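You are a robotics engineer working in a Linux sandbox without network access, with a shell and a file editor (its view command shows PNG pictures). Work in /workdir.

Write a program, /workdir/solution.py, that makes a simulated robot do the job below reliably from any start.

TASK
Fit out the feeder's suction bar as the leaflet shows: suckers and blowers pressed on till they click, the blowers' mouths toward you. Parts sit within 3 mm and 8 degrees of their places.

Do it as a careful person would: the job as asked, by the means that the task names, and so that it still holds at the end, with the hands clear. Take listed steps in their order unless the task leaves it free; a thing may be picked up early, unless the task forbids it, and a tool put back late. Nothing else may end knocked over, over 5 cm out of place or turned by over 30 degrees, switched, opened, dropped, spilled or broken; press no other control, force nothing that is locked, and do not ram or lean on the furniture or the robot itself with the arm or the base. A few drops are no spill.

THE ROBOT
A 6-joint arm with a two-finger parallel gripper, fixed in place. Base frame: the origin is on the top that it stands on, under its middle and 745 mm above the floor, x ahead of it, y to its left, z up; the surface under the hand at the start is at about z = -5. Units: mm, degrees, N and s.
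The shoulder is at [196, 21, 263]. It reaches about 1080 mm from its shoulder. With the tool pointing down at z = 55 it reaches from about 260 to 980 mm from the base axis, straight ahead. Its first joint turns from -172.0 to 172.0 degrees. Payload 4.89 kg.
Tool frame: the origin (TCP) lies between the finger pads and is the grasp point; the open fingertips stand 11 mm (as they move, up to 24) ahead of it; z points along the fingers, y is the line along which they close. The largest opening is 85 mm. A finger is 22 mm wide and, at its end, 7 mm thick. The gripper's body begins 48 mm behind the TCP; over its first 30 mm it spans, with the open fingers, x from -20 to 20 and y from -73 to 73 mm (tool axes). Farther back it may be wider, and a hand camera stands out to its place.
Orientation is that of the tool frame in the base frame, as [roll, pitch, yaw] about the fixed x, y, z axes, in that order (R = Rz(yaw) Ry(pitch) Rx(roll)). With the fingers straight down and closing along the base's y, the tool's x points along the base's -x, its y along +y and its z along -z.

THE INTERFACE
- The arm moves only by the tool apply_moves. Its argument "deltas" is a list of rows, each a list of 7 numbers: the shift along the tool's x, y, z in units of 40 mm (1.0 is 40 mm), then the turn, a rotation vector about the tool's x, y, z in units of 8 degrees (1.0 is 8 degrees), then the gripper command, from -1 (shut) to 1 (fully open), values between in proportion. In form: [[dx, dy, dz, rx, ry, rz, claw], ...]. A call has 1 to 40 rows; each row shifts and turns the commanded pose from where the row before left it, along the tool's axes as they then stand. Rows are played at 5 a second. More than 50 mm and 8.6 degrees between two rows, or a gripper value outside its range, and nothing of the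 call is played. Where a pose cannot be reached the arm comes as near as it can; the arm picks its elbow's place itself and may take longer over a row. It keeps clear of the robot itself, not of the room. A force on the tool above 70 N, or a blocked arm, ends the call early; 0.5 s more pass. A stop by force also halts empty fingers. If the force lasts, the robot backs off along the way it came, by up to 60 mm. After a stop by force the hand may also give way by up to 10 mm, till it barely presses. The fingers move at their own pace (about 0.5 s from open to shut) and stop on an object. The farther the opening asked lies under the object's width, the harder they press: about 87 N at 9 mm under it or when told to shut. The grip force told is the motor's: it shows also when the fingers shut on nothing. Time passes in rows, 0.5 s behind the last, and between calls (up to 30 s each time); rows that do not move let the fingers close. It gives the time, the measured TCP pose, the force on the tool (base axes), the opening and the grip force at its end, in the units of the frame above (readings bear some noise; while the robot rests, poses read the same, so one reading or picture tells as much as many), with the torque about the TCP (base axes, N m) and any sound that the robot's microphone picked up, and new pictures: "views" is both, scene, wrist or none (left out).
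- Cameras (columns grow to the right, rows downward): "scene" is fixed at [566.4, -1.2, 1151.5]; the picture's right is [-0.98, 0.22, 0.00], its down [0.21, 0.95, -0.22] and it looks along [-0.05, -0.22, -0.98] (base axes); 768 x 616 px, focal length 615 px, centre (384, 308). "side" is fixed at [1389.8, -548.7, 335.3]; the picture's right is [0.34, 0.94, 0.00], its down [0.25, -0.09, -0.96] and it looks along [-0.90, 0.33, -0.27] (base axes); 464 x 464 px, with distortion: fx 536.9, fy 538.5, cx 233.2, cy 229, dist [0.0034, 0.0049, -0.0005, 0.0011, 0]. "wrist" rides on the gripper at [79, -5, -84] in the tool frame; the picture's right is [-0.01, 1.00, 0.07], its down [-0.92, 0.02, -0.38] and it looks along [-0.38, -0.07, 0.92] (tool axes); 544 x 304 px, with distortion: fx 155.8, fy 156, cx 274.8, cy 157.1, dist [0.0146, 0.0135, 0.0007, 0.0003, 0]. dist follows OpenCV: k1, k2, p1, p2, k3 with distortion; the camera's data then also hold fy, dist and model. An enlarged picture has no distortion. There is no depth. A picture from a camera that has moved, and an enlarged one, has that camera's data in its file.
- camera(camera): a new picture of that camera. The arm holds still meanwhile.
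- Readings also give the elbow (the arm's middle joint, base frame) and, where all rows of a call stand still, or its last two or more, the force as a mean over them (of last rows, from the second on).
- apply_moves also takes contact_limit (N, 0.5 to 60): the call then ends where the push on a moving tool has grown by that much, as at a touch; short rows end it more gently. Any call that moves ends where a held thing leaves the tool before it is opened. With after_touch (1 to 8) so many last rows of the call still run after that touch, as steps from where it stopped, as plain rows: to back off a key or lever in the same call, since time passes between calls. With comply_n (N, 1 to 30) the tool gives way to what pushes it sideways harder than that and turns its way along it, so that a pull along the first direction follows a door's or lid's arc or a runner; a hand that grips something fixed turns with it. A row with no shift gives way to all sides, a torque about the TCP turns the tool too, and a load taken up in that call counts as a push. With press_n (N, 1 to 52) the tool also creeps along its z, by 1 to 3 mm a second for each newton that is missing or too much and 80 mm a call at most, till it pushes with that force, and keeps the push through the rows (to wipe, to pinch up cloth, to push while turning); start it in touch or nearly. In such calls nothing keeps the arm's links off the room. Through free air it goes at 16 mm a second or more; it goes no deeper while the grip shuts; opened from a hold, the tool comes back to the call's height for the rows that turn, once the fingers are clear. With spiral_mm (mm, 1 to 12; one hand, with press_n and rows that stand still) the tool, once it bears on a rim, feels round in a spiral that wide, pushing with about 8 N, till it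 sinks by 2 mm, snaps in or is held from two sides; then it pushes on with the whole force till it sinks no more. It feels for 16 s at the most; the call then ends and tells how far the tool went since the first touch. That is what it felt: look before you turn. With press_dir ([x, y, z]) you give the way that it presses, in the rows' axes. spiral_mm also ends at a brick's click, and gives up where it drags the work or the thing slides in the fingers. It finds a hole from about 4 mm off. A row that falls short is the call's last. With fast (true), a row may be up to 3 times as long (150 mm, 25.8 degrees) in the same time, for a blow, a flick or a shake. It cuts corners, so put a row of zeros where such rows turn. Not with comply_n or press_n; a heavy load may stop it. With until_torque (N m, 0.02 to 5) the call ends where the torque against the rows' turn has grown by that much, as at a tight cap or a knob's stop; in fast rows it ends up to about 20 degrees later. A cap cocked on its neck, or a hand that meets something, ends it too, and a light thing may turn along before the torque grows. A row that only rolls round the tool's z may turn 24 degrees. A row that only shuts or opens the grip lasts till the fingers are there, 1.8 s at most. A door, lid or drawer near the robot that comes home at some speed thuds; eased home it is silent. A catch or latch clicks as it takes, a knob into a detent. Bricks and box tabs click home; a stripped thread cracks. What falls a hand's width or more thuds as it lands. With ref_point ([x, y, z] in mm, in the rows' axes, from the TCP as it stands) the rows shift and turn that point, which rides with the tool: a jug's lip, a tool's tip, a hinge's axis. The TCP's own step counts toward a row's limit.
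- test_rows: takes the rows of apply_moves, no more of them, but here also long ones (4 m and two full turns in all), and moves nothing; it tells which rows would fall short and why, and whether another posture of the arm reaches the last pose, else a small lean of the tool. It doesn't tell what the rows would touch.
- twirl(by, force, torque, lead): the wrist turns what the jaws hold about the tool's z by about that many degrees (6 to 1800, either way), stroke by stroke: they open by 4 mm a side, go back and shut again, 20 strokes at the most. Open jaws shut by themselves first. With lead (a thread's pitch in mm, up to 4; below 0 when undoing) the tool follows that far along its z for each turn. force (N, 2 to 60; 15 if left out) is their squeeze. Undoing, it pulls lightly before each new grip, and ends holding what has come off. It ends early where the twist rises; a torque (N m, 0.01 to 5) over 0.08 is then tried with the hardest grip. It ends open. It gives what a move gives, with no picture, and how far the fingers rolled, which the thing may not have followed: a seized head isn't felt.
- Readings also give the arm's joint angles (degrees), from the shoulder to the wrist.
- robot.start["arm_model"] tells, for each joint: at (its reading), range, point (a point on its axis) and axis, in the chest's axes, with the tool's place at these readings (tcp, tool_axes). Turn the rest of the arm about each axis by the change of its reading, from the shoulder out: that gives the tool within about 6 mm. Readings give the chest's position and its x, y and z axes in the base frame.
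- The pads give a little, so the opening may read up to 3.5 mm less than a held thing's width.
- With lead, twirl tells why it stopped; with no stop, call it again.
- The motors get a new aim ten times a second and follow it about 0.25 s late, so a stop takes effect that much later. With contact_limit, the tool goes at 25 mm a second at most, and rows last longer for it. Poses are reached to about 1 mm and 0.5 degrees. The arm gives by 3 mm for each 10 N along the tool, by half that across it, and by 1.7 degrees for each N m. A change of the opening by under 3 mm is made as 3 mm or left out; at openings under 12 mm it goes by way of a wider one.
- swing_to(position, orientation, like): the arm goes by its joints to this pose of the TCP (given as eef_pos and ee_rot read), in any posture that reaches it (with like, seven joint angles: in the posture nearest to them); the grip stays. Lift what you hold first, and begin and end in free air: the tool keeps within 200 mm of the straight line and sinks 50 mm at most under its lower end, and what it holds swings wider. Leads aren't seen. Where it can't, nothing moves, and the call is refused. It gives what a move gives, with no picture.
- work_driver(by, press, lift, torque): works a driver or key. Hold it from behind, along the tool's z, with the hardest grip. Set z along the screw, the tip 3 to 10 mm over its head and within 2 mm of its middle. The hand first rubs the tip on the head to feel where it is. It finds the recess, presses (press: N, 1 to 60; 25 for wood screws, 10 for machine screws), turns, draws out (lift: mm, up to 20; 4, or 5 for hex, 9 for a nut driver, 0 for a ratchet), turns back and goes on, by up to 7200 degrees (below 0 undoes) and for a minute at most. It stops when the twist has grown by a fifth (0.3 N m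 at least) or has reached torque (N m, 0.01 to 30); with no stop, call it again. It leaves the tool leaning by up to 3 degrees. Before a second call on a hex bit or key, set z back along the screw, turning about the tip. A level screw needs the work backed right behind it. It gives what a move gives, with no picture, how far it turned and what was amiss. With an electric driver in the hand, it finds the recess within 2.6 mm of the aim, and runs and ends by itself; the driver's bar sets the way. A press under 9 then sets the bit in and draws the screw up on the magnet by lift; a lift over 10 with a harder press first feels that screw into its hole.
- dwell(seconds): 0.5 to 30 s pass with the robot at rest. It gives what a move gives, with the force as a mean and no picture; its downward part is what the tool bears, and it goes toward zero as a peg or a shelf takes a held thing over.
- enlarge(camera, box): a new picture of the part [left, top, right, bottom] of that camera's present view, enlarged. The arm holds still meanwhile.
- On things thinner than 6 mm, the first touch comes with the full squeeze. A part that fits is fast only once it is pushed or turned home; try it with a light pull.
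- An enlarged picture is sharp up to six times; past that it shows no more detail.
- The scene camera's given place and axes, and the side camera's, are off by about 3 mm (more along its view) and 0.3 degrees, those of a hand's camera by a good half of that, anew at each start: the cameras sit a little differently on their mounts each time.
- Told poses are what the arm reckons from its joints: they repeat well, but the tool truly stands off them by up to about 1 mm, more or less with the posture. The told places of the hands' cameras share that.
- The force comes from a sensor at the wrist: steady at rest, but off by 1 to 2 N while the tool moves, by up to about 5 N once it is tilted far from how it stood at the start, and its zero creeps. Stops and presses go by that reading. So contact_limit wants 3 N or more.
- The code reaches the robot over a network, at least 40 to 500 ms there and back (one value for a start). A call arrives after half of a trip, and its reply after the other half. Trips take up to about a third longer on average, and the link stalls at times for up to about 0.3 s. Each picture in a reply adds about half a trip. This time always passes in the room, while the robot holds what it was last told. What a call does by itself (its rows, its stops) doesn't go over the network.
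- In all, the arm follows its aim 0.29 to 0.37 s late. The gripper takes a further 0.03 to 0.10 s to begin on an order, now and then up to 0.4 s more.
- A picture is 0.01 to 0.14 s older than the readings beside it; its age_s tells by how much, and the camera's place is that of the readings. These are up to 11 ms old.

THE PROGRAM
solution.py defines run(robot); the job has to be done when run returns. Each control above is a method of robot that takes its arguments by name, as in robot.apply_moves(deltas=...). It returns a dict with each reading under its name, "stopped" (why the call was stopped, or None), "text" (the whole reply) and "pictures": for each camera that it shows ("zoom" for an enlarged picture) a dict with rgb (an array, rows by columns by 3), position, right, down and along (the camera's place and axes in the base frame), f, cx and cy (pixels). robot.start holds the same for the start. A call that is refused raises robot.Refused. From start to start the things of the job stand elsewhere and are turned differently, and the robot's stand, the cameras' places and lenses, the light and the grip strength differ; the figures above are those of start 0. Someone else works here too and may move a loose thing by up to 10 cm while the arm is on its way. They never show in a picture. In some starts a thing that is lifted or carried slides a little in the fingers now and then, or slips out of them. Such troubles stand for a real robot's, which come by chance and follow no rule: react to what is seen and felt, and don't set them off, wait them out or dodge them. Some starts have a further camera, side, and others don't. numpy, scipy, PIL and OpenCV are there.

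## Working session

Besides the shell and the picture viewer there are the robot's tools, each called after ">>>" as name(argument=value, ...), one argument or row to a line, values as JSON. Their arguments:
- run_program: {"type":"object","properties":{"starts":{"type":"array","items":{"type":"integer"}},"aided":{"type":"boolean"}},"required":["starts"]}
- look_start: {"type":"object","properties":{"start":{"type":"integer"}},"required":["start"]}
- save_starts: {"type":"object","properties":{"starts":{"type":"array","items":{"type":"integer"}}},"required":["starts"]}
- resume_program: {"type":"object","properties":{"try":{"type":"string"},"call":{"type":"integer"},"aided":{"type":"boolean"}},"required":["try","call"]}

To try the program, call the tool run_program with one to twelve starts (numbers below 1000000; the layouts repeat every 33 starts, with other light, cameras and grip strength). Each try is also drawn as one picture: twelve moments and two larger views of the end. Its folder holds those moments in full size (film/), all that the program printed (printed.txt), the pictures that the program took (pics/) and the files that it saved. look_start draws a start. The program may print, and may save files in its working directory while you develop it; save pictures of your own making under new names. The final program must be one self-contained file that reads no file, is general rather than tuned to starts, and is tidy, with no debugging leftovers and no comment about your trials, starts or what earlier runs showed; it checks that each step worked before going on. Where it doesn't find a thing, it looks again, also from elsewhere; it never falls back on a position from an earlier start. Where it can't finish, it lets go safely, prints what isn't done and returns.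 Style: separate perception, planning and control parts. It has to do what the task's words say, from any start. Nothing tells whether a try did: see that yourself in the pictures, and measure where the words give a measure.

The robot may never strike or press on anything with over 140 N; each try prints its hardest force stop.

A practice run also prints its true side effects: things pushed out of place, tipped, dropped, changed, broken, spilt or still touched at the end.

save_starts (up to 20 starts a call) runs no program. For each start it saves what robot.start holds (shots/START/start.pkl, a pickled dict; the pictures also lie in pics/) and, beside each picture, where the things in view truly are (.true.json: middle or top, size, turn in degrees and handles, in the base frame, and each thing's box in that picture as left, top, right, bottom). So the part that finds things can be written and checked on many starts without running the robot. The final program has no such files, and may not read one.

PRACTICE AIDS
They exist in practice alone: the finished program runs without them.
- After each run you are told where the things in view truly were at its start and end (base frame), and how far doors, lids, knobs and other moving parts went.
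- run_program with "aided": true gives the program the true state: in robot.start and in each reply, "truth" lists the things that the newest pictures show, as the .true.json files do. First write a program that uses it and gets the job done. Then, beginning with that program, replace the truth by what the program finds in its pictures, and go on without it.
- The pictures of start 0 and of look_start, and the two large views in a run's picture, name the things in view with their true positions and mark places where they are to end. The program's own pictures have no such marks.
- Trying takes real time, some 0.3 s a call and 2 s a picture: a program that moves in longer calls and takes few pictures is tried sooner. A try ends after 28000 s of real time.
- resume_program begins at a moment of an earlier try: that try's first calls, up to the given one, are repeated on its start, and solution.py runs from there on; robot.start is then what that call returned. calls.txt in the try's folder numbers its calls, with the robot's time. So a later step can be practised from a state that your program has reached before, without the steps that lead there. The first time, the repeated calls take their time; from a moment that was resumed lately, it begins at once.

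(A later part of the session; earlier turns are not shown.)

```bash
cd /workdir && ls . src dev tools runs && wc -l src/* && cat src/00_head.py src/12_bar.py
```

```text
.:
dev
pics
runs
shots
solution.py
src
start0
tools

dev:
common.py
e1.py
e2.py
e3.py
e4.py
e5.py
lib0.py

runs:
002_start0
003_start0
004_start0
005_start0
006_start0
006_start1
006_start10
006_start12
006_start16
006_start2
006_start4
006_start5
006_start6
006_start7
007_start1
008_start1
009_start1

src:
00_head.py
12_bar.py
14_arm.py
20_view.py
22_findbar.py
24_bench.py
26_parts.py
30_world.py
32_plans.py
40_arm.py

tools:
ld.py
mont.py
sv.py
u.py
  152 src/00_head.py
  236 src/12_bar.py
  114 src/14_arm.py
  177 src/20_view.py
   85 src/22_findbar.py
   81 src/24_bench.py
  140 src/26_parts.py
  171 src/30_world.py
   86 src/32_plans.py
  110 src/40_arm.py
 1352 total
"""Fit out the feeder's suction bar: sleeves first, then suckers, then blowers.

The file has four parts: models (parts, bar, arm), perception, planning and control.
Lengths are in mm, angles in degrees, forces in N; poses are 4 x 4 matrices in the base frame.
"""
import heapq
import itertools
from dataclasses import dataclass
from functools import cached_property, lru_cache

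import cv2
import numpy as np
from scipy import ndimage
from scipy.spatial.transform import Rotation

# ======================================================================================
# Models
# ======================================================================================

X, Y, Z = np.eye(3)


def shift(vector):
    pose = np.eye(4)
    pose[:3, 3] = vector
    return pose


def turn(rotation_vector):
    pose = np.eye(4)
    pose[:3, :3] = cv2.Rodrigues(np.radians(np.asarray(rotation_vector, float)))[0]
    return pose


def inverse(pose):
    result = np.eye(4)
    result[:3, :3] = pose[:3, :3].T
    result[:3, 3] = -pose[:3, 3] @ pose[:3, :3]
    return result


def apply(pose, points):
    return np.asarray(points, float) @ pose[:3, :3].T + pose[:3, 3]


def unit(vectors):
    return vectors / np.maximum(np.linalg.norm(vectors, axis=-1, keepdims=True), 1e-12)


def wrap(angle):
    return (angle + 180.0) % 360.0 - 180.0


def azimuth(vector):
    return np.degrees(np.arctan2(vector[1], vector[0]))


def angle_between(a, b):
    return np.degrees(np.arccos(np.clip(unit(a) @ unit(b), -1, 1)))


def rotation_between(a, b):
    """Rotation vector, in the axes of pose a, that leads to pose b."""
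    return Rotation.from_matrix(a[:3, :3].T @ b[:3, :3]).as_rotvec(degrees=True)


def hand_pose(position, yaw, lean=0.0):
    """Fingers down, the camera's side toward yaw; a lean above zero lifts the camera's side."""
    return shift(position) @ turn(Z * yaw) @ turn(X * 180) @ turn(Y * lean)


def line_of_poses(start, end, step, angle_step=8.0):
    """Poses from start (left out) to end, along a straight line and about one axis."""
    way, twist = end[:3, 3] - start[:3, 3], rotation_between(start, end)
    count = int(np.ceil(max(np.linalg.norm(way) / step, np.linalg.norm(twist) / angle_step, 1)))
    return [shift(way * k / count) @ start @ turn(twist * k / count) for k in range(1, count + 1)]


def circle(centre, radius, count):
    """A level circle as a contour: rows of a point and the tangent there."""
    a = np.linspace(0, 2 * np.pi, count, endpoint=False)
    out = np.c_[np.cos(a), np.sin(a), 0 * a]
    return np.c_[np.asarray(centre, float) + radius * out, np.cross(Z, out)]


def segment(a, b, spacing):
    """A straight edge as a contour."""
    a, b = np.asarray(a, float), np.asarray(b, float)
    count = max(int(np.linalg.norm(b - a) / spacing), 1)
    t = (np.arange(count)[:, None] + 0.5) / count
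    return np.c_[a + t * (b - a), np.tile(unit(b - a), (count, 1))]


def scaled(pose, scale):
    return pose @ np.diag([scale, scale, scale, 1.0])


def signed_length(excess):
    """Distance to a solid from how far a point exceeds each of its bounds; below zero inside."""
    return np.linalg.norm(np.maximum(excess, 0), axis=-1) + np.minimum(excess.max(-1), 0)


class Box:
    """A solid between two corners, given in the axes of a pose."""

    def __init__(self, pose, corner, opposite):
        corner, opposite = np.asarray(corner, float), np.asarray(opposite, float)
        self.pose = pose @ shift((corner + opposite) / 2)
        self.half = np.abs(opposite - corner) / 2

    def distance(self, points):
        return signed_length(np.abs(apply(inverse(self.pose), points)) - self.half)

    def corners(self, grown=0.0):
        return apply(self.pose, np.array(list(itertools.product((-1, 1), repeat=3))) * (self.half + grown))

    def surface(self, spacing):
        runs = [np.linspace(-1, 1, int(np.ceil(2 * half / spacing)) + 1) for half in self.half]
        grid = np.stack(np.meshgrid(*runs), -1).reshape(-1, 3)
        return apply(self.pose, grid[np.abs(grid).max(1) == 1] * self.half)

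    def hides(self, eye, points):
        to_box = inverse(self.pose)
        start = apply(to_box, eye)
        way = apply(to_box, points) - start + 1e-9
        a, b = (-self.half - start) / way, (self.half - start) / way
        enter, leave = np.minimum(a, b).max(-1), np.maximum(a, b).min(-1)
        return (enter < leave) & (enter < 1) & (leave > 0)


class Capsule:
    """A round bar with round ends."""

    def __init__(self, start, end, radius):
        self.start, self.end, self.radius = np.asarray(start, float), np.asarray(end, float), radius

    def distance(self, points):
        way = self.end - self.start
        along = np.clip((points - self.start) @ way / (way @ way), 0, 1)
        return np.linalg.norm(points - self.start - along[..., None] * way, axis=-1) - self.radius

    def balls(self):
        """Rows of centre and radius that fill it."""
        count = int(np.linalg.norm(self.end - self.start) / self.radius * 2) + 2
        return np.c_[np.linspace(self.start, self.end, count), np.full(count, self.radius)]

    def hides(self, eye, points):
        centres = self.balls()[:, :3] - eye
        ahead = unit(points - eye) @ centres.T
        return np.any((centres ** 2).sum(1) - ahead ** 2 < self.radius ** 2, -1)


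@dataclass(frozen=True)
class Seat:
    """A place on the bar: a stem with its bore, or a hole (height zero)."""
    x: float
    height: float
    radius: float
    bore: float


OUTER_STEMS = (Seat(-125, 35, 6.0, 2.4), Seat(125, 35, 6.0, 2.4))
INNER_STEMS = (Seat(-25, 25, 4.5, 1.8), Seat(25, 25, 4.5, 1.8))
HOLES = (Seat(-75, 0, 0.0, 4.2), Seat(75, 0, 0.0, 4.2))
SEATS = OUTER_STEMS + INNER_STEMS + HOLES
BAR_HALF_LENGTH, BAR_HALF_WIDTH, BAR_HEIGHT = 150.0, 18.0, 46.0
NIPPLE = np.array([165.0, 0.0, -13.0])
ROUGH_BENCH_LEVEL, USUAL_SCALE = -5.0, 0.97


class Bar:
    """The suction bar. Origin: the middle of its top. x points to the hose nipple, and -y is the
    label's side, which faces the leaflet's reader. All parts share the bar's scale."""

    def __init__(self, pose, scale):
        self.pose, self.scale = pose, scale
        self.frame = scaled(pose, scale)
        self.centre = pose[:3, 3]
        self.bench_level = self.centre[2] - BAR_HEIGHT * scale

    @staticmethod
    @lru_cache
    def contour():
        """The edges of the top face, the holes and the bores of the stems."""
        corners = np.array([[1, 1, 0], [-1, 1, 0], [-1, -1, 0], [1, -1, 0]]) * [BAR_HALF_LENGTH, BAR_HALF_WIDTH, 0]
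        edges = [segment(corners[k - 1], corners[k], 8 if k % 2 else 3) for k in range(4)]
        return np.vstack(edges + [circle((seat.x, 0, seat.height), seat.bore, 20) for seat in SEATS])

    @cached_property
    def boxes(self):
        spans = [((-BAR_HALF_LENGTH, -BAR_HALF_WIDTH, -26), (BAR_HALF_LENGTH, BAR_HALF_WIDTH, 0)),
                 (NIPPLE - (15, 8, 8), NIPPLE + (15, 8, 8))]
        for x in (-100, 100):
            spans += [((x - 14, -50, -BAR_HEIGHT), (x + 14, 50, -37)),
                      ((x - 5, -44, -37), (x + 5, 44, -33)),
                      ((x - 12, -26, -37), (x + 12, 26, -8))]
        spans += [((s.x - s.radius, -s.radius, 0), (s.x + s.radius, s.radius, s.height)) for s in SEATS if s.height]
        return [Box(self.pose, *(np.array(span, float) * self.scale)) for span in spans]

    def moved(self, way):
        return Bar(shift(way) @ self.pose, self.scale)

    def home(self, kind, seat):
        """The pose of a part that is fitted as the leaflet shows, a mouth toward the label's side."""
        return self.pose @ shift(np.array([seat.x, 0, kind.home_height]) * self.scale) @ turn(Z * -90)


@dataclass(frozen=True)
class Kind:
    """A kind of part: a turned shape about z, with its origin in the face that it is seated on."""
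    name: str
    colour: str
    outline: tuple       # (z, radius) from the bottom up
    hollow: tuple        # (z, radius) of the empty space inside
    rims: tuple          # (z, radius) of the circles that show as edges
    grip: tuple          # (z, radius) of the band that the fingers take
    seats: tuple
    home_height: float   # of its origin over the bar's top
    lying_tilt: float    # of its axis when it lies on its side
    clicks: bool = False
    soft: bool = False
    has_mouth: bool = False

    @property
    def reversible(self):
        return not self.clicks

    @property
    def height(self):
        return self.outline[-1][0]

    @property
    def travel(self):
        """How far it goes down from meeting its seat to being home."""
        return self.seats[0].height - self.home_height - self.outline[0][0]

    @property
    def spread(self):
        """Roughly the radius that it covers on the bench."""
        return self.grip[1] * (2 if self.has_mouth else 1)


def sleeve_kind(name, colour, radius, bore, length, seats):
    rims = tuple((z, r) for z in (0, length) for r in (radius, bore + 0.4))
    return Kind(name, colour, ((0, radius), (length, radius)), ((0, bore), (length, bore)), rims,
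                (length / 2, radius), seats, 0, 90)


def sucker_kind(name, colour, cup, neck, sleeve):
    socket = sleeve.seats[0].radius + 0.6
    return Kind(name, colour, ((0, neck), (7, neck), (14, cup), (22, cup)),
                ((0, socket), (9, socket), (9.1, 0), (14.9, 0), (15, cup - 1.5), (22, cup - 1.5)),
                ((0, socket), (0, neck), (14, cup), (22, cup), (22, cup - 1.5), (15, 1.9)),
                (18, cup), sleeve.seats, sleeve.height, np.degrees(np.arctan2(14, cup - neck)),
                clicks=True, soft=True)


BRASS_SLEEVE = sleeve_kind("long brass sleeve", "brass", 11, 6.6, 26, OUTER_STEMS)
STEEL_SLEEVE = sleeve_kind("short steel sleeve", "steel", 9, 5.1, 16, INNER_STEMS)
BLACK_SUCKER = sucker_kind("big black sucker", "black", 18, 10.5, BRASS_SLEEVE)
BLUE_SUCKER = sucker_kind("small blue sucker", "blue", 14, 9, STEEL_SLEEVE)
BLOWER = Kind("red blower", "red", ((-14, 3.6), (-0.01, 3.6), (0, 8), (34, 8)), ((-14, 0), (34, 0)),
              ((-14, 3), (0, 8), (34, 8)), (8, 8), HOLES, 0, 90, clicks=True, has_mouth=True)
LEAFLET_ORDER = (BRASS_SLEEVE, STEEL_SLEEVE, BLACK_SUCKER, BLUE_SUCKER, BLOWER)

# The blower's fan-shaped mouth points along its x; on the bench the fan props it up a little.
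MOUTH_X, MOUTH_HALF_WIDTH, MOUTH_Z, MOUTH_LIFT = (6.3, 24.0), (5.0, 11.0), (25.0, 32.0), 7.0
MOUTH_CORNERS = np.array([[(x, side * w, MOUTH_Z[k]) for side, k in ((1, 0), (1, 1), (-1, 1), (-1, 0))]
                          for x, w in zip(MOUTH_X, MOUTH_HALF_WIDTH)])


def is_inside(kind, points, skin):
    """Whether points in a part's own axes lie deeper than skin in its material."""
    x, y, z = np.moveaxis(points, -1, 0)
    radius = np.hypot(x, y)
    outer = np.minimum(*(np.interp(z + dz, *zip(*kind.outline), left=0, right=0) for dz in (-skin, skin)))
    inner = np.maximum(*(np.interp(z + dz, *zip(*kind.hollow)) for dz in (-skin, skin)))
    inside = (radius < outer - skin) & (radius >= inner)
    if kind.has_mouth:
        inside |= ((x > 0) & (x < MOUTH_X[1] - skin) & (z > MOUTH_Z[0] + skin) & (z < MOUTH_Z[1] - skin)
                   & (np.abs(y) < np.interp(x, MOUTH_X, MOUTH_HALF_WIDTH) - skin))
    return inside


@lru_cache
def creases(kind):
    """All sharp edges of a part, as a contour."""
    edges = [circle((0, 0, z), r, int(4 * r) + 4) for z, r in kind.rims]
    if kind.has_mouth:
        root, tip = MOUTH_CORNERS
        edges += [segment(a, tip[k], 1.5) for k in range(4) for a in (root[k], tip[k - 1])]
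    return np.vstack(edges)


def visible_contour(kind, eye):
    """The edges and outlines of a part that are seen from a point in its own axes."""
    edges = [creases(kind)]
    for (z0, r0), (z1, r1) in zip(kind.outline, kind.outline[1:]):
        grazing = (r0 + (r1 - r0) / (z1 - z0) * (eye[2] - z0)) / max(np.hypot(*eye[:2]), 1e-6)
        if z1 - z0 > 1 and abs(grazing) < 1:
            for a in np.arctan2(eye[1], eye[0]) + np.arccos(grazing) * np.array([-1, 1]):
                out = np.array([np.cos(a), np.sin(a), 0])
                edges.append(segment(out * r0 + Z * z0, out * r1 + Z * z1, 1.5))
    contour = np.vstack(edges)
    sight = contour[:, None, :3] + unit(eye - contour[:, None, :3]) * np.geomspace(0.7, 45, 24)[:, None]
    return contour[~is_inside(kind, sight, 0.15).any(1)]


@lru_cache
def convex_pieces(kind):
    """Point sets whose hulls together make up a part."""
    rings = [circle((0, 0, z), r, 20)[:, :3] for z, r in kind.outline]
    pieces = [np.vstack(pair) for pair in zip(rings, rings[1:])]
    return pieces + [MOUTH_CORNERS.reshape(-1, 3)] * kind.has_mouth


@lru_cache
def resting_poses(kind):
    """The ways in which a part can rest on a level top, its grip band over the origin."""
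    turns = [turn(Y * kind.lying_tilt)]
    if kind.has_mouth:
        turns = [turns[0] @ turn(Z * side * (90 + MOUTH_LIFT)) for side in (1, -1)]
    else:
        turns.insert(0, np.eye(4))
    if not kind.reversible:
        turns.append(turn(Y * 180))
    centred = [rotation @ shift(-Z * kind.grip[0]) for rotation in turns]
    return [shift(-Z * apply(pose, np.vstack(convex_pieces(kind)))[:, 2].min()) @ pose for pose in centred]


class Part:
    """A part of some kind at a pose."""

    def __init__(self, kind, pose, scale):
        self.kind, self.pose, self.scale = kind, pose, scale
        self.frame = scaled(pose, scale)
        self.axis = pose[:3, 2]
        self.grip_point = apply(self.frame, Z * kind.grip[0])
        self.middle = apply(self.frame, Z * kind.height / 2)
        self.top = apply(self.frame, Z * kind.height)
        self.width = 2 * kind.grip[1] * scale

    @classmethod
    def resting(cls, kind, rest, spot, yaw, scale):
        return cls(kind, scaled(scaled(shift(spot) @ turn(Z * yaw), scale) @ rest, 1 / scale), scale)

    def at(self, pose):
        return Part(self.kind, pose, self.scale)

    def moved(self, way):
        return self.at(shift(way) @ self.pose)

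    def turned(self, rotation_vector):
        """Turned about its middle."""
        return self.at(shift(self.middle) @ turn(rotation_vector) @ shift(-self.middle) @ self.pose)

    @property
    def tilt(self):
        return angle_between(self.axis, Z)

    @cached_property
    def points(self):
        return apply(self.frame, np.vstack(convex_pieces(self.kind)))

    def contour_from(self, eye):
        return visible_contour(self.kind, apply(inverse(self.pose), eye) / self.scale)

    def mouth_distance(self, points):
        x, y, z = np.moveaxis(apply(inverse(self.pose), points) / self.scale, -1, 0)
        excess = np.stack([np.maximum(MOUTH_X[0] - x, x - MOUTH_X[1]), np.maximum(MOUTH_Z[0] - z, z - MOUTH_Z[1]),
                           np.abs(y) - np.interp(x, MOUTH_X, MOUTH_HALF_WIDTH)], -1)
        return self.scale * signed_length(excess)

    def distance(self, points):
        local = apply(inverse(self.pose), points) / self.scale
        radius, z = np.hypot(local[..., 0], local[..., 1]), local[..., 2]
        nearest = self.mouth_distance(points) if self.kind.has_mouth else np.inf
        for (z0, r0), (z1, r1) in zip(self.kind.outline, self.kind.outline[1:]):
            excess = np.stack([radius - max(r0, r1), np.maximum(z0 - z, z - z1)], -1)
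            nearest = np.minimum(nearest, self.scale * signed_length(excess))
        return nearest

    def hides(self, eye, points):
        way = unit(points - eye)
        reach = np.minimum(way @ (self.middle - eye), np.linalg.norm(points - eye, axis=-1) - 12)
        return np.any([self.distance(eye + way * (reach + d)[..., None]) < 1 for d in (-12, -6, 0, 6, 11)], 0)
```

```bash
cd /workdir && cat src/14_arm.py src/20_view.py
```

```text
FULL_OPENING, FINGER_HALF_WIDTH, FINGER_REACH = 85.0, 11.0, 24.0
STAND_PLATE = Box(np.eye(4), (-122, -222, 55), (154, 130, 102))
STAND = (STAND_PLATE, Box(np.eye(4), (-122, -122, -20), (122, 122, 55)),
         Capsule((-80, -170, 100), (-80, -170, 1200), 40), Capsule((60, 0, 150), (60, 0, 280), 75))


@lru_cache
def finger_boxes(opening):
    """The pads, their backings and the linkage behind them, in tool axes."""
    inner = opening / 2
    tip = np.interp(opening, (30, 50, 70, FULL_OPENING), (FINGER_REACH, 21.7, 17, 11))
    spans = [(FINGER_HALF_WIDTH, inner, inner + 7, tip, tip - 38), (8, inner, inner + 13, tip - 3, tip - 38),
             (19.5, inner, inner + 15, tip - 37, tip - 78), (14, inner, inner + 31, tip - 42, tip - 60),
             (14, inner, inner + 42, tip - 60, tip - 78), (20, 0, 61 + 0.3 * inner, tip - 76, -100)]
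    return [Box(np.eye(4), (-x, side * y0, z0), (x, side * y1, z1))
            for x, y0, y1, z0, z1 in spans for side in (1, -1)]


class Hand:
    """The gripper's shape, with the camera on one side and a housing on the other."""

    def __init__(self, camera_pose):
        self.camera_pose = camera_pose
        self.eye = camera_pose[:3, 3]
        camera = self.eye - 16 * camera_pose[:3, 2]
        housing = Box(np.eye(4), (-57, -18, -73), (-20, 18, -120)).surface(12)
        self._rigid = np.vstack([np.c_[housing, np.zeros(len(housing))], [[*camera, 24]],
                                 Capsule(camera, (35, 0, -125), 12).balls(),
                                 Capsule((0, 0, -120), (0, 0, -200), 43).balls()])
        self._balls = {}

    def balls(self, opening):
        """Rows of centre and radius that cover the hand, in tool axes."""
        opening = round(opening)
        if opening not in self._balls:
            skin = np.vstack([box.surface(5 if k < 4 else 11) for k, box in enumerate(finger_boxes(opening))])
            self._balls[opening] = np.vstack([np.c_[skin, np.zeros(len(skin))], self._rigid])
        return self._balls[opening]

    @staticmethod
    def blockers(pose, opening):
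        return [Box(pose @ box.pose, -box.half - 1, box.half + 1) for box in finger_boxes(round(opening))]


class Kinematics:
    """The six-joint arm, elbow up, with its lengths taken from the robot's own arm model."""
    MOVING = [0, 1, 3, 4, 5, 6]

    def __init__(self, start):
        model = start["arm_model"]
        point, across = np.array(model["point"], float), np.array(model["axis"][1])
        self.root = point[0] + start["chest position"]
        self.upper, self.fore = (np.linalg.norm(np.cross(point[k + 1] - point[k], across)) for k in (2, 3))
        self.shoulder_side, self.fore_side, self.wrist_side = ((point[k] - point[0]) @ across for k in (1, 4, 5))
        to_tool, tool_axis = model["tcp"] - point[5], np.array(model["axis"][6])
        self.hand = to_tool @ tool_axis
        self.wrist = np.linalg.norm(np.cross(to_tool, tool_axis))
        self.limits = np.array(model["range"], float)[self.MOVING] + [4, -4]
        self.limits[2] = 14, 153     # keep away from the stretched and the folded elbow
        self.limits[4] = 22, 158     # and from the stretched wrist

    def _chain(self, joints):
        """The arm plane's normal, elbow and forearm's end in that plane, and the tool's pose."""
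        swing, shoulder, elbow, nod, sway, roll = joints
        plane = shift(self.root) @ turn(Z * swing)
        at_elbow = plane @ turn(Y * shoulder) @ shift(Z * self.upper)
        at_wrist = at_elbow @ turn(Y * elbow) @ shift(Z * self.fore)
        tool = (at_wrist @ turn(Y * -nod) @ shift((self.wrist, self.wrist_side, 0)) @ turn(X * (90 - sway))
                @ turn(Y * 180) @ turn(Z * roll) @ shift(Z * self.hand))
        return plane[:3, 1], at_elbow[:3, 3], at_wrist[:3, 3], tool

    def pose(self, joints):
        return self._chain(joints)[3]

    def links(self, joints):
        """Shoulder, upper arm, forearm and the three wrist housings."""
        side, elbow, wrist, tool = self._chain(joints)
        corner, head = wrist + side * self.wrist_side, apply(tool, -Z * self.hand)
        return [Capsule(self.root, self.root + side * (self.shoulder_side + 20), 66),
                Capsule(self.root + side * self.shoulder_side, elbow + side * self.shoulder_side, 58),
                Capsule(elbow + side * self.fore_side, wrist + side * self.fore_side, 48),
                Capsule(wrist - side * 25, corner, 46),
                Capsule(corner + unit(corner - head) * 30, head, 46),
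                Capsule(head - tool[:3, 2] * 30, head + tool[:3, 2] * 40, 46)]

    def joints(self, pose):
        """The joint angles that reach a pose, or None."""
        x_axis, z_axis = pose[:3, 0], pose[:3, 2]
        head = pose[:3, 3] - z_axis * self.hand - self.root
        radius = np.hypot(*head[:2])
        if radius < self.wrist_side + 40:
            return None
        swing = np.arctan2(head[1], head[0]) - np.arcsin(self.wrist_side / radius)
        out, side = np.array([np.cos(swing), np.sin(swing), 0]), np.array([-np.sin(swing), np.cos(swing), 0])
        pitch = np.arctan2(-z_axis @ out, -z_axis[2])
        link = out * np.cos(pitch) - Z * np.sin(pitch)
        wrist = head - link * self.wrist
        u, v = wrist @ out, wrist[2]
        bend = (u * u + v * v - self.upper ** 2 - self.fore ** 2) / (2 * self.upper * self.fore)
        if abs(bend) > 1:
            return None
        elbow = np.arccos(bend)
        shoulder = np.arctan2(u, v) - np.arctan2(self.fore * np.sin(elbow), self.upper + self.fore * bend)
        joints = np.degrees([swing, shoulder, elbow, shoulder + elbow - pitch,
                             np.arccos(np.clip(z_axis @ side, -1, 1)),
                             np.arctan2(pose[:3, 1] @ link, -x_axis @ link)])
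        return joints if np.all((joints > self.limits[:, 0]) & (joints < self.limits[:, 1])) else None

    def within_reach(self, position, nearest, farthest):
        """The position moved straight toward or away from the first joint into a range of distances."""
        out = (position - self.root) * (1, 1, 0)
        return position - out + unit(out) * np.clip(np.linalg.norm(out), nearest, farthest)


# ======================================================================================
# Perception
# ======================================================================================


class View:
    """One picture with its camera; offset corrects the camera's place, in its own axes."""

    def __init__(self, picture, offset=(0.0, 0.0, 0.0), blockers=()):
        self.rgb = np.asarray(picture["rgb"])
        self.size = np.array(self.rgb.shape[1::-1])
        self.axes = np.column_stack([picture["right"], picture["down"], picture["along"]])
        self.eye = np.asarray(picture["position"], float) + self.axes @ offset
        self.focal = np.array([picture["f"], picture.get("fy", picture["f"])], float)
        self.centre = np.array([picture["cx"], picture["cy"]]) - 0.5
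        self.dist = picture.get("dist")
        self.blockers = list(blockers)
        self._blurred = {}

    def project(self, points):
        local = (np.asarray(points, float) - self.eye) @ self.axes
        flat = np.clip(local[..., :2] / np.maximum(local[..., 2:], 1e-3), -50, 50)
        if self.dist is not None:
            k1, k2, p1, p2, k3 = self.dist
            x, y = flat[..., 0], flat[..., 1]
            r2 = np.minimum(x * x + y * y, 1.3 * np.sum((self.size / 2 / self.focal) ** 2))
            gain = 1 + r2 * (k1 + r2 * (k2 + r2 * k3))
            flat = np.stack([x * gain + 2 * p1 * x * y + p2 * (r2 + 2 * x * x),
                             y * gain + 2 * p2 * x * y + p1 * (r2 + 2 * y * y)], -1)
        return flat * self.focal + self.centre

    def on_level(self, pixels, z):
        """Where the rays through these pixels meet the level plane at height z."""
        flat = (np.asarray(pixels, float) - self.centre) / self.focal
        if self.dist is not None:
            flat = cv2.undistortPoints(flat.reshape(-1, 1, 2), np.eye(3),
                                       np.asarray(self.dist, float)).reshape(flat.shape)
        rays = flat @ self.axes[:, :2].T + self.axes[:, 2]
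        return self.eye + rays * (z - self.eye[2]) / np.minimum(rays[..., 2:], -1e-3)

    def pixels_per_mm(self, point):
        return self.focal[0] / max((point - self.eye) @ self.axes[:, 2], 1.0)

    def shows(self, points, others=()):
        """Whether points lie in the picture, hidden neither by the robot nor by some other things."""
        pixels = self.project(points)
        shown = np.all((pixels > 2) & (pixels < self.size - 3), -1)
        for thing in (*self.blockers, *others):
            shown &= ~thing.hides(self.eye, points)
        return shown

    def trace(self, pose, contour):
        """Pixels and unit normals of a contour that stands at a pose."""
        pixels = self.project(apply(pose, contour[:, :3]))
        along = unit(self.project(apply(pose, contour[:, :3] + 0.1 * contour[:, 3:])) - pixels)
        return pixels, np.c_[-along[:, 1], along[:, 0]]

    @cached_property
    def tone(self):
        """Logarithmic colours, in which an edge's contrast does not depend on the light."""
        return cv2.GaussianBlur(np.log(self.rgb.astype(np.float32) + 40), (0, 0), 0.8)

    @cached_property
    def bench_colour(self):
        """The colour of the bench, where that fills most of the picture."""
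        return np.percentile(self.rgb[::4, ::4], 60, axis=(0, 1))

    @cached_property
    def gradients(self):
        gx, gy = (cv2.Scharr(self.tone, cv2.CV_32F, *order, scale=1 / 32) for order in ((1, 0), (0, 1)))
        return (gx * gx).sum(2), (gx * gy).sum(2), (gy * gy).sum(2)

    @cached_property
    def grain(self):
        """Typical gradient where there is no edge."""
        xx, _, yy = self.gradients
        return max(float(np.sqrt(np.median(xx + yy))), 0.003)

    @cached_property
    def edge_field(self):
        """Edge direction as cosine and sine of twice its angle, fading to zero on plain ground."""
        xx, xy, yy = self.gradients
        return np.dstack([xx - yy, 2 * xy]) / (xx + yy + (4 * self.grain) ** 2)[..., None]

    def blurred_edges(self, pixels):
        pixels = max(round(pixels, 1), 0.5)
        if pixels not in self._blurred:
            self._blurred[pixels] = cv2.GaussianBlur(self.edge_field, (0, 0), pixels)
        return self._blurred[pixels]


def sample(image, pixels):
    """Bilinear values of an image at an array of pixels."""
    flat = np.asarray(pixels, np.float32).reshape(-1, 2)
    rows = np.pad(flat, ((0, -len(flat) % 1024), (0, 0))).reshape(-1, 1024, 2)
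    values = cv2.remap(image, rows, None, cv2.INTER_LINEAR, borderMode=cv2.BORDER_REPLICATE)
    return values.reshape(-1, *image.shape[2:])[:len(flat)].reshape(pixels.shape[:-1] + image.shape[2:])


def best_shift(view, pose, contour, shifts, blur):
    """The shift of a pose that lays its contour best on edges of the same direction, and its score."""
    _, normals = view.trace(pose, contour)
    wanted = np.c_[normals[:, 0] ** 2 - normals[:, 1] ** 2, 2 * normals[:, 0] * normals[:, 1]]
    field = view.blurred_edges(blur * view.pixels_per_mm(pose[:3, 3]))
    pixels = view.project(apply(pose, contour[:, :3]) + shifts[:, None])
    scores = (sample(field, pixels) * wanted).sum(2).mean(1)
    return shifts[scores.argmax()], scores.max()


def lattice(*axes):
    """All sums of steps along some directions, each given as (direction, reach, step)."""
    runs = [np.arange(-(reach // step), reach // step + 1)[:, None] * step * direction
            for direction, reach, step in axes]
    return np.array([sum(steps) for steps in itertools.product(*runs)])


def find_edges(view, pixels, normals, reach):
    """Distance along each normal to the likeliest edge, and a weight for that edge's clearness."""
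    count = int(np.ceil(reach)) + 2
    offsets = np.arange(-count, count + 1)
    tones = sample(view.tone, pixels[:, None] + offsets[:, None] * normals[:, None])
    slope = np.linalg.norm(tones[:, 2:] - tones[:, :-2], axis=2) / 2
    before, middle, after = slope[:, :-2], slope[:, 1:-1], slope[:, 2:]
    clear = middle ** 2 / (middle ** 2 + (4 * view.grain) ** 2)
    merit = clear * np.sqrt(middle) * np.exp(-(offsets[2:-2] / reach) ** 2)
    merit *= (middle >= before) & (middle > after)
    pick = np.arange(len(pixels)), merit.argmax(1)
    bend = np.maximum(2 * middle[pick] - before[pick] - after[pick], 1e-9)
    found = offsets[2:-2][pick[1]] + np.clip((after[pick] - before[pick]) / (2 * bend), -0.5, 0.5)
    return found, clear[pick] * (merit[pick] > 0)


def robust_step(misses, weights, parameters, spreads, usual_miss):
    """One Gauss-Newton step that plays down large misses and draws the parameters toward zero."""
    now, pull = misses(parameters), 0.3
    slopes = np.column_stack([(misses(parameters + 0.01 * step) - now) / 0.01 for step in np.diag(spreads)])
    change = np.zeros(len(spreads))
    for _ in range(8):
        trusted = slopes.T * weights ** 2 / (1 + ((now + slopes @ change) / usual_miss) ** 2)
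        change = -np.linalg.solve(trusted @ slopes + pull * np.eye(len(spreads)),
                                  trusted @ now + pull * parameters / spreads)
    return parameters + change * spreads


def fit_contours(views, contour_in, pose_in, spreads, reaches):
    """Fit parameters so that contours lie on the edges in some views.

    pose_in(parameters, view) places the model, contour_in(pose, view) gives what is visible of it.
    The parameters start at zero and are expected within their spreads. Edges are sought within
    each of the reaches in turn. Returns the parameters and the share of contour found on an edge.
    """
    spreads = np.asarray(spreads, float)
    parameters, support = np.zeros(len(spreads)), 0.0
    for reach in reaches:
        matches = []
        for view in views:
            pose = pose_in(parameters, view)
            contour = contour_in(pose, view)
            if len(contour) >= 12:
                density = view.pixels_per_mm(apply(pose, contour[:, :3].mean(0)))
                pixels, normals = view.trace(pose, contour)
                found, weights = find_edges(view, pixels, normals, max(reach * density, 2.0))
                matches.append((view, contour[:, :3], pixels + found[:, None] * normals,
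                                normals / density, weights))
        if not matches:
            return parameters, 0.0

        def misses(values):
            return np.concatenate([((view.project(apply(pose_in(values, view), points)) - goals) * across).sum(1)
                                   for view, points, goals, across, _ in matches])

        weights = np.concatenate([match[-1] for match in matches])
        parameters = robust_step(misses, weights, parameters, spreads, max(reach / 4, 0.3 / density))
        support = np.mean(weights * (np.abs(misses(parameters)) < max(0.35, 0.8 / density)))
    return parameters, support
```

```bash
cd /workdir && cat src/22_findbar.py src/24_bench.py
```

```text
def spot_bar(view, around):
    """The likeliest bright strip of the bar's size near a point, as a rough bar."""
    cell, reach = 3.0, 150
    run = np.arange(-reach, reach + 1) * cell
    grid = np.dstack([*np.meshgrid(run, run), np.zeros((len(run), len(run)))])
    brightness = view.tone.min(2)
    best = (-np.inf, None)
    for yaw in range(0, 180, 3):
        frame = shift((*around[:2], ROUGH_BENCH_LEVEL + BAR_HEIGHT * USUAL_SCALE)) @ turn(Z * yaw)
        flat = sample(brightness, view.project(apply(frame, grid)))
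        strips, spots = cv2.blur(flat, (19, 3)), cv2.blur(flat, (3, 7))

        def at(image, x, y):
            return np.roll(image, (-round(y / cell), -round(x / cell)), (0, 1))

        sides = [np.minimum(at(strips, x, 10), at(strips, x, -10)) - np.maximum(at(strips, x, 27), at(strips, x, -27))
                 for x in (-114, -57, 0, 57, 114)]
        ends = [at(spots, 136 * end, 0) - at(spots, 157 * end, 0) for end in (1, -1)]
        contrast = np.mean(np.minimum(sides + ends, 0.5), 0)[50:-50, 50:-50]
        if contrast.max() > best[0]:
            place = grid[50:-50, 50:-50].reshape(-1, 3)[cv2.blur(contrast, (3, 3)).argmax()]
            best = (contrast.max(), Bar(frame @ shift(place), USUAL_SCALE))
    return best[1]


def shown_bar_contour(frame, view, others=()):
    return Bar.contour()[view.shows(apply(frame, Bar.contour()[:, :3]), others)]


def outline_bar(view, bar):
    """Lay a rough bar on its edges in one view, at the height that it is taken to have."""
    shifts = lattice((X, 14, 2), (Y, 14, 2))
    trials = []
    for yaw, scale in itertools.product((-3, -1.5, 0, 1.5, 3), (0.92, 0.95, 0.98, 1.01, 1.04)):
        trial = Bar(bar.pose @ turn(Z * yaw), scale)
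        offset, score = best_shift(view, trial.frame, Bar.contour(), shifts, 1.5)
        trials.append((score, Bar(shift(offset) @ trial.pose, scale)))
    bar = max(trials, key=lambda trial: trial[0])[1]

    def moved(values):
        return Bar(bar.pose @ shift((*values[:2], 0)) @ turn(Z * values[2]), bar.scale + values[3])

    values, support = fit_contours([view], shown_bar_contour, lambda values, _: moved(values).frame,
                                   (5, 5, 2, 0.03), (3, 1.5))
    return moved(values), support


def measure_bar(views, bar, level_is_known):
    """The bar's pose and size, the wrist camera's offset and the support, from several wrist views."""
    def moved(values):
        return Bar(shift(values[:3]) @ bar.pose @ turn(Z * values[3]), bar.scale + values[4])

    values, support = fit_contours(views, shown_bar_contour,
                                   lambda values, view: shift(-view.axes @ values[5:]) @ moved(values).frame,
                                   (10, 10, 0.001 if level_is_known else 10, 2, 0.03, 2, 2, 2), (9, 5, 2.5, 1.2))
    return moved(values), values[5:], support


def face_bar(views, bar):
    """The bar turned so that its brass nipple lies at +x and its dark label at -y."""
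    def merit(trial):
        nipple = apply(trial.frame, NIPPLE + lattice((X, 12, 2)))
        front = apply(trial.frame, lattice((X, 80, 2)) + (0, -BAR_HALF_WIDTH, NIPPLE[2]))
        total = 0.0
        for view in views:
            if (view.eye - trial.centre) @ trial.pose[:3, 1] < 0:
                tone = sample(view.tone, view.project(front)).mean(1)
                total += np.median(np.r_[tone[:12], tone[-12:]]) - np.percentile(tone[22:-22], 25)
                total += sample(colour_evidence(view, view.bench_colour)["brass"], view.project(nipple)).mean()
        return total

    return max(bar, Bar(bar.pose @ turn(Z * 180), bar.scale), key=merit)


def bar_offset(view, bar, seat, others):
    """How far the bar appears from its measured place, judged by its edges near a seat."""
    def contour_in(frame, _):
        contour = shown_bar_contour(frame, view, others)
        return contour[np.abs(contour[:, 0] - seat.x) < 60]

    values, support = fit_contours([view], contour_in, lambda values, _: shift((*values, 0)) @ bar.frame,
                                   (1, 1), (3, 1.5, 0.8))
    return np.array([*values, 0.0]) * (support > 0.25)


def disc(radius):
    return cv2.getStructuringElement(cv2.MORPH_ELLIPSE, (2 * int(radius) + 1,) * 2)


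def silhouette(view, point_sets):
    """Mask of the pixels that the hulls of some point sets cover."""
    mask = np.zeros(view.rgb.shape[:2], np.uint8)
    for points in point_sets:
        cv2.fillConvexPoly(mask, cv2.convexHull(np.round(view.project(points)).astype(np.int32)), 1)
    return mask > 0


def bare_bench(view, bar):
    """Mask of the bench: the even stretch of one colour that lies round the bar."""
    nearby = apply(bar.pose, lattice((X, 380, 20), (Y, 160, 20)) - Z * BAR_HEIGHT)
    seeds = tuple(np.round(view.project(nearby[view.shows(nearby)])).astype(int).T[::-1])
    if len(seeds[0]) < 40:
        return np.zeros(view.rgb.shape[:2], bool)
    colour = np.log(cv2.GaussianBlur(view.rgb.astype(np.float32), (0, 0), 1.5) + 5)
    colour -= np.median(colour[seeds], 0)
    brightness = colour.mean(2)
    alike = (np.linalg.norm(colour - brightness[..., None], axis=2) < 0.11) & (np.abs(brightness) < 0.7)
    xx, _, yy = view.gradients
    even = cv2.blur(xx + yy, (3, 3)) < max(2.2 * np.median(np.sqrt(xx + yy)[seeds]), 0.012) ** 2
    labels, count = ndimage.label(cv2.morphologyEx((alike & even).astype(np.uint8), cv2.MORPH_OPEN, disc(2)))
    wanted = np.bincount(labels[seeds], minlength=count + 1) > 0.06 * len(seeds[0])
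    return cv2.morphologyEx((wanted[labels] & (labels > 0)).astype(np.uint8), cv2.MORPH_CLOSE, disc(3)) > 0


class HeightMap:
    """How high the other things on the bench may stand. A ray that ends on bare bench is free."""
    CELL, REACH, TALLEST = 10.0, 950.0, 330.0

    def __init__(self, views, bar, parts, root):
        run = np.arange(-self.REACH, self.REACH + 1, self.CELL)
        cells = np.dstack([*np.meshgrid(run, run, indexing="ij"), np.zeros((len(run), len(run)))])
        cells += (*bar.centre[:2], bar.bench_level + self.CELL / 2)
        self.origin = cells[0, 0]
        known = [box.corners() for box in bar.boxes] + [part.points for part in parts]
        self.heights = self._carve(cells, views, [self._free_pixels(view, bar, known) for view in views])
        by_shoulder = np.linalg.norm((cells - root)[..., :2], axis=2) < 250
        self.heights[by_shoulder] = np.minimum(self.heights[by_shoulder], root[2] - 90)
        self.heights[STAND_PLATE.distance(cells * (1, 1, 0) + Z * STAND_PLATE.pose[2, 3]) < 25] = 0
        solid = np.arange(0, self.TALLEST + 120, self.CELL) < self.heights[..., None]
        outside, inside = ndimage.distance_transform_edt(~solid), ndimage.distance_transform_edt(solid)
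        self.field = np.where(solid, 0.5 - inside, outside - 0.5) * self.CELL

    @staticmethod
    def _free_pixels(view, bar, known):
        free = cv2.dilate(bare_bench(view, bar).astype(np.uint8), disc(2))
        free |= cv2.dilate(silhouette(view, known).astype(np.uint8), disc(5)) & cv2.dilate(free, disc(16))
        free = cv2.morphologyEx(free, cv2.MORPH_CLOSE, disc(3))
        free[[0, -1]], free[:, [0, -1]] = 0, 0
        return free

    def _carve(self, cells, views, masks):
        levels = np.arange(0, self.TALLEST, self.CELL)

        def votes(images):
            return np.array([sum(sample(image, view.project(cells + Z * level)) for view, image in zip(views, images))
                             for level in levels])

        free = votes(masks) > 0
        heights = np.where(free.any(0), free.argmax(0) * self.CELL, self.TALLEST)
        # What hides bare bench from several places is there, even if the bench shows beneath it.
        bare, hiding = np.uint8(heights == 0), []
        for view, mask in zip(views, masks):
            ground = view.on_level(np.dstack(np.meshgrid(*map(np.arange, view.size))), self.origin[2])
            hidden = sample(bare, (ground - self.origin)[..., 1::-1] / self.CELL) & (mask == 0)
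            hidden[hidden > 0] = view.shows(ground[hidden > 0])
            hiding.append(cv2.morphologyEx(hidden, cv2.MORPH_OPEN, disc(3)))
        eyes = np.array([view.eye for view in views])
        shares = [1 / np.sum(np.linalg.norm(eyes - eye, axis=1) < 60) for eye in eyes]
        seen = (votes([np.float32(image * share) for image, share in zip(hiding, shares)]) > 2.1) & ~free
        seen = ndimage.binary_opening(seen, np.ones((2, 2, 2)))
        return np.maximum(heights, (seen * (levels + self.CELL)[:, None, None]).max(0))

    def distance(self, points):
        return ndimage.map_coordinates(self.field, ((points - self.origin) / self.CELL).T, order=1, mode="nearest")
```

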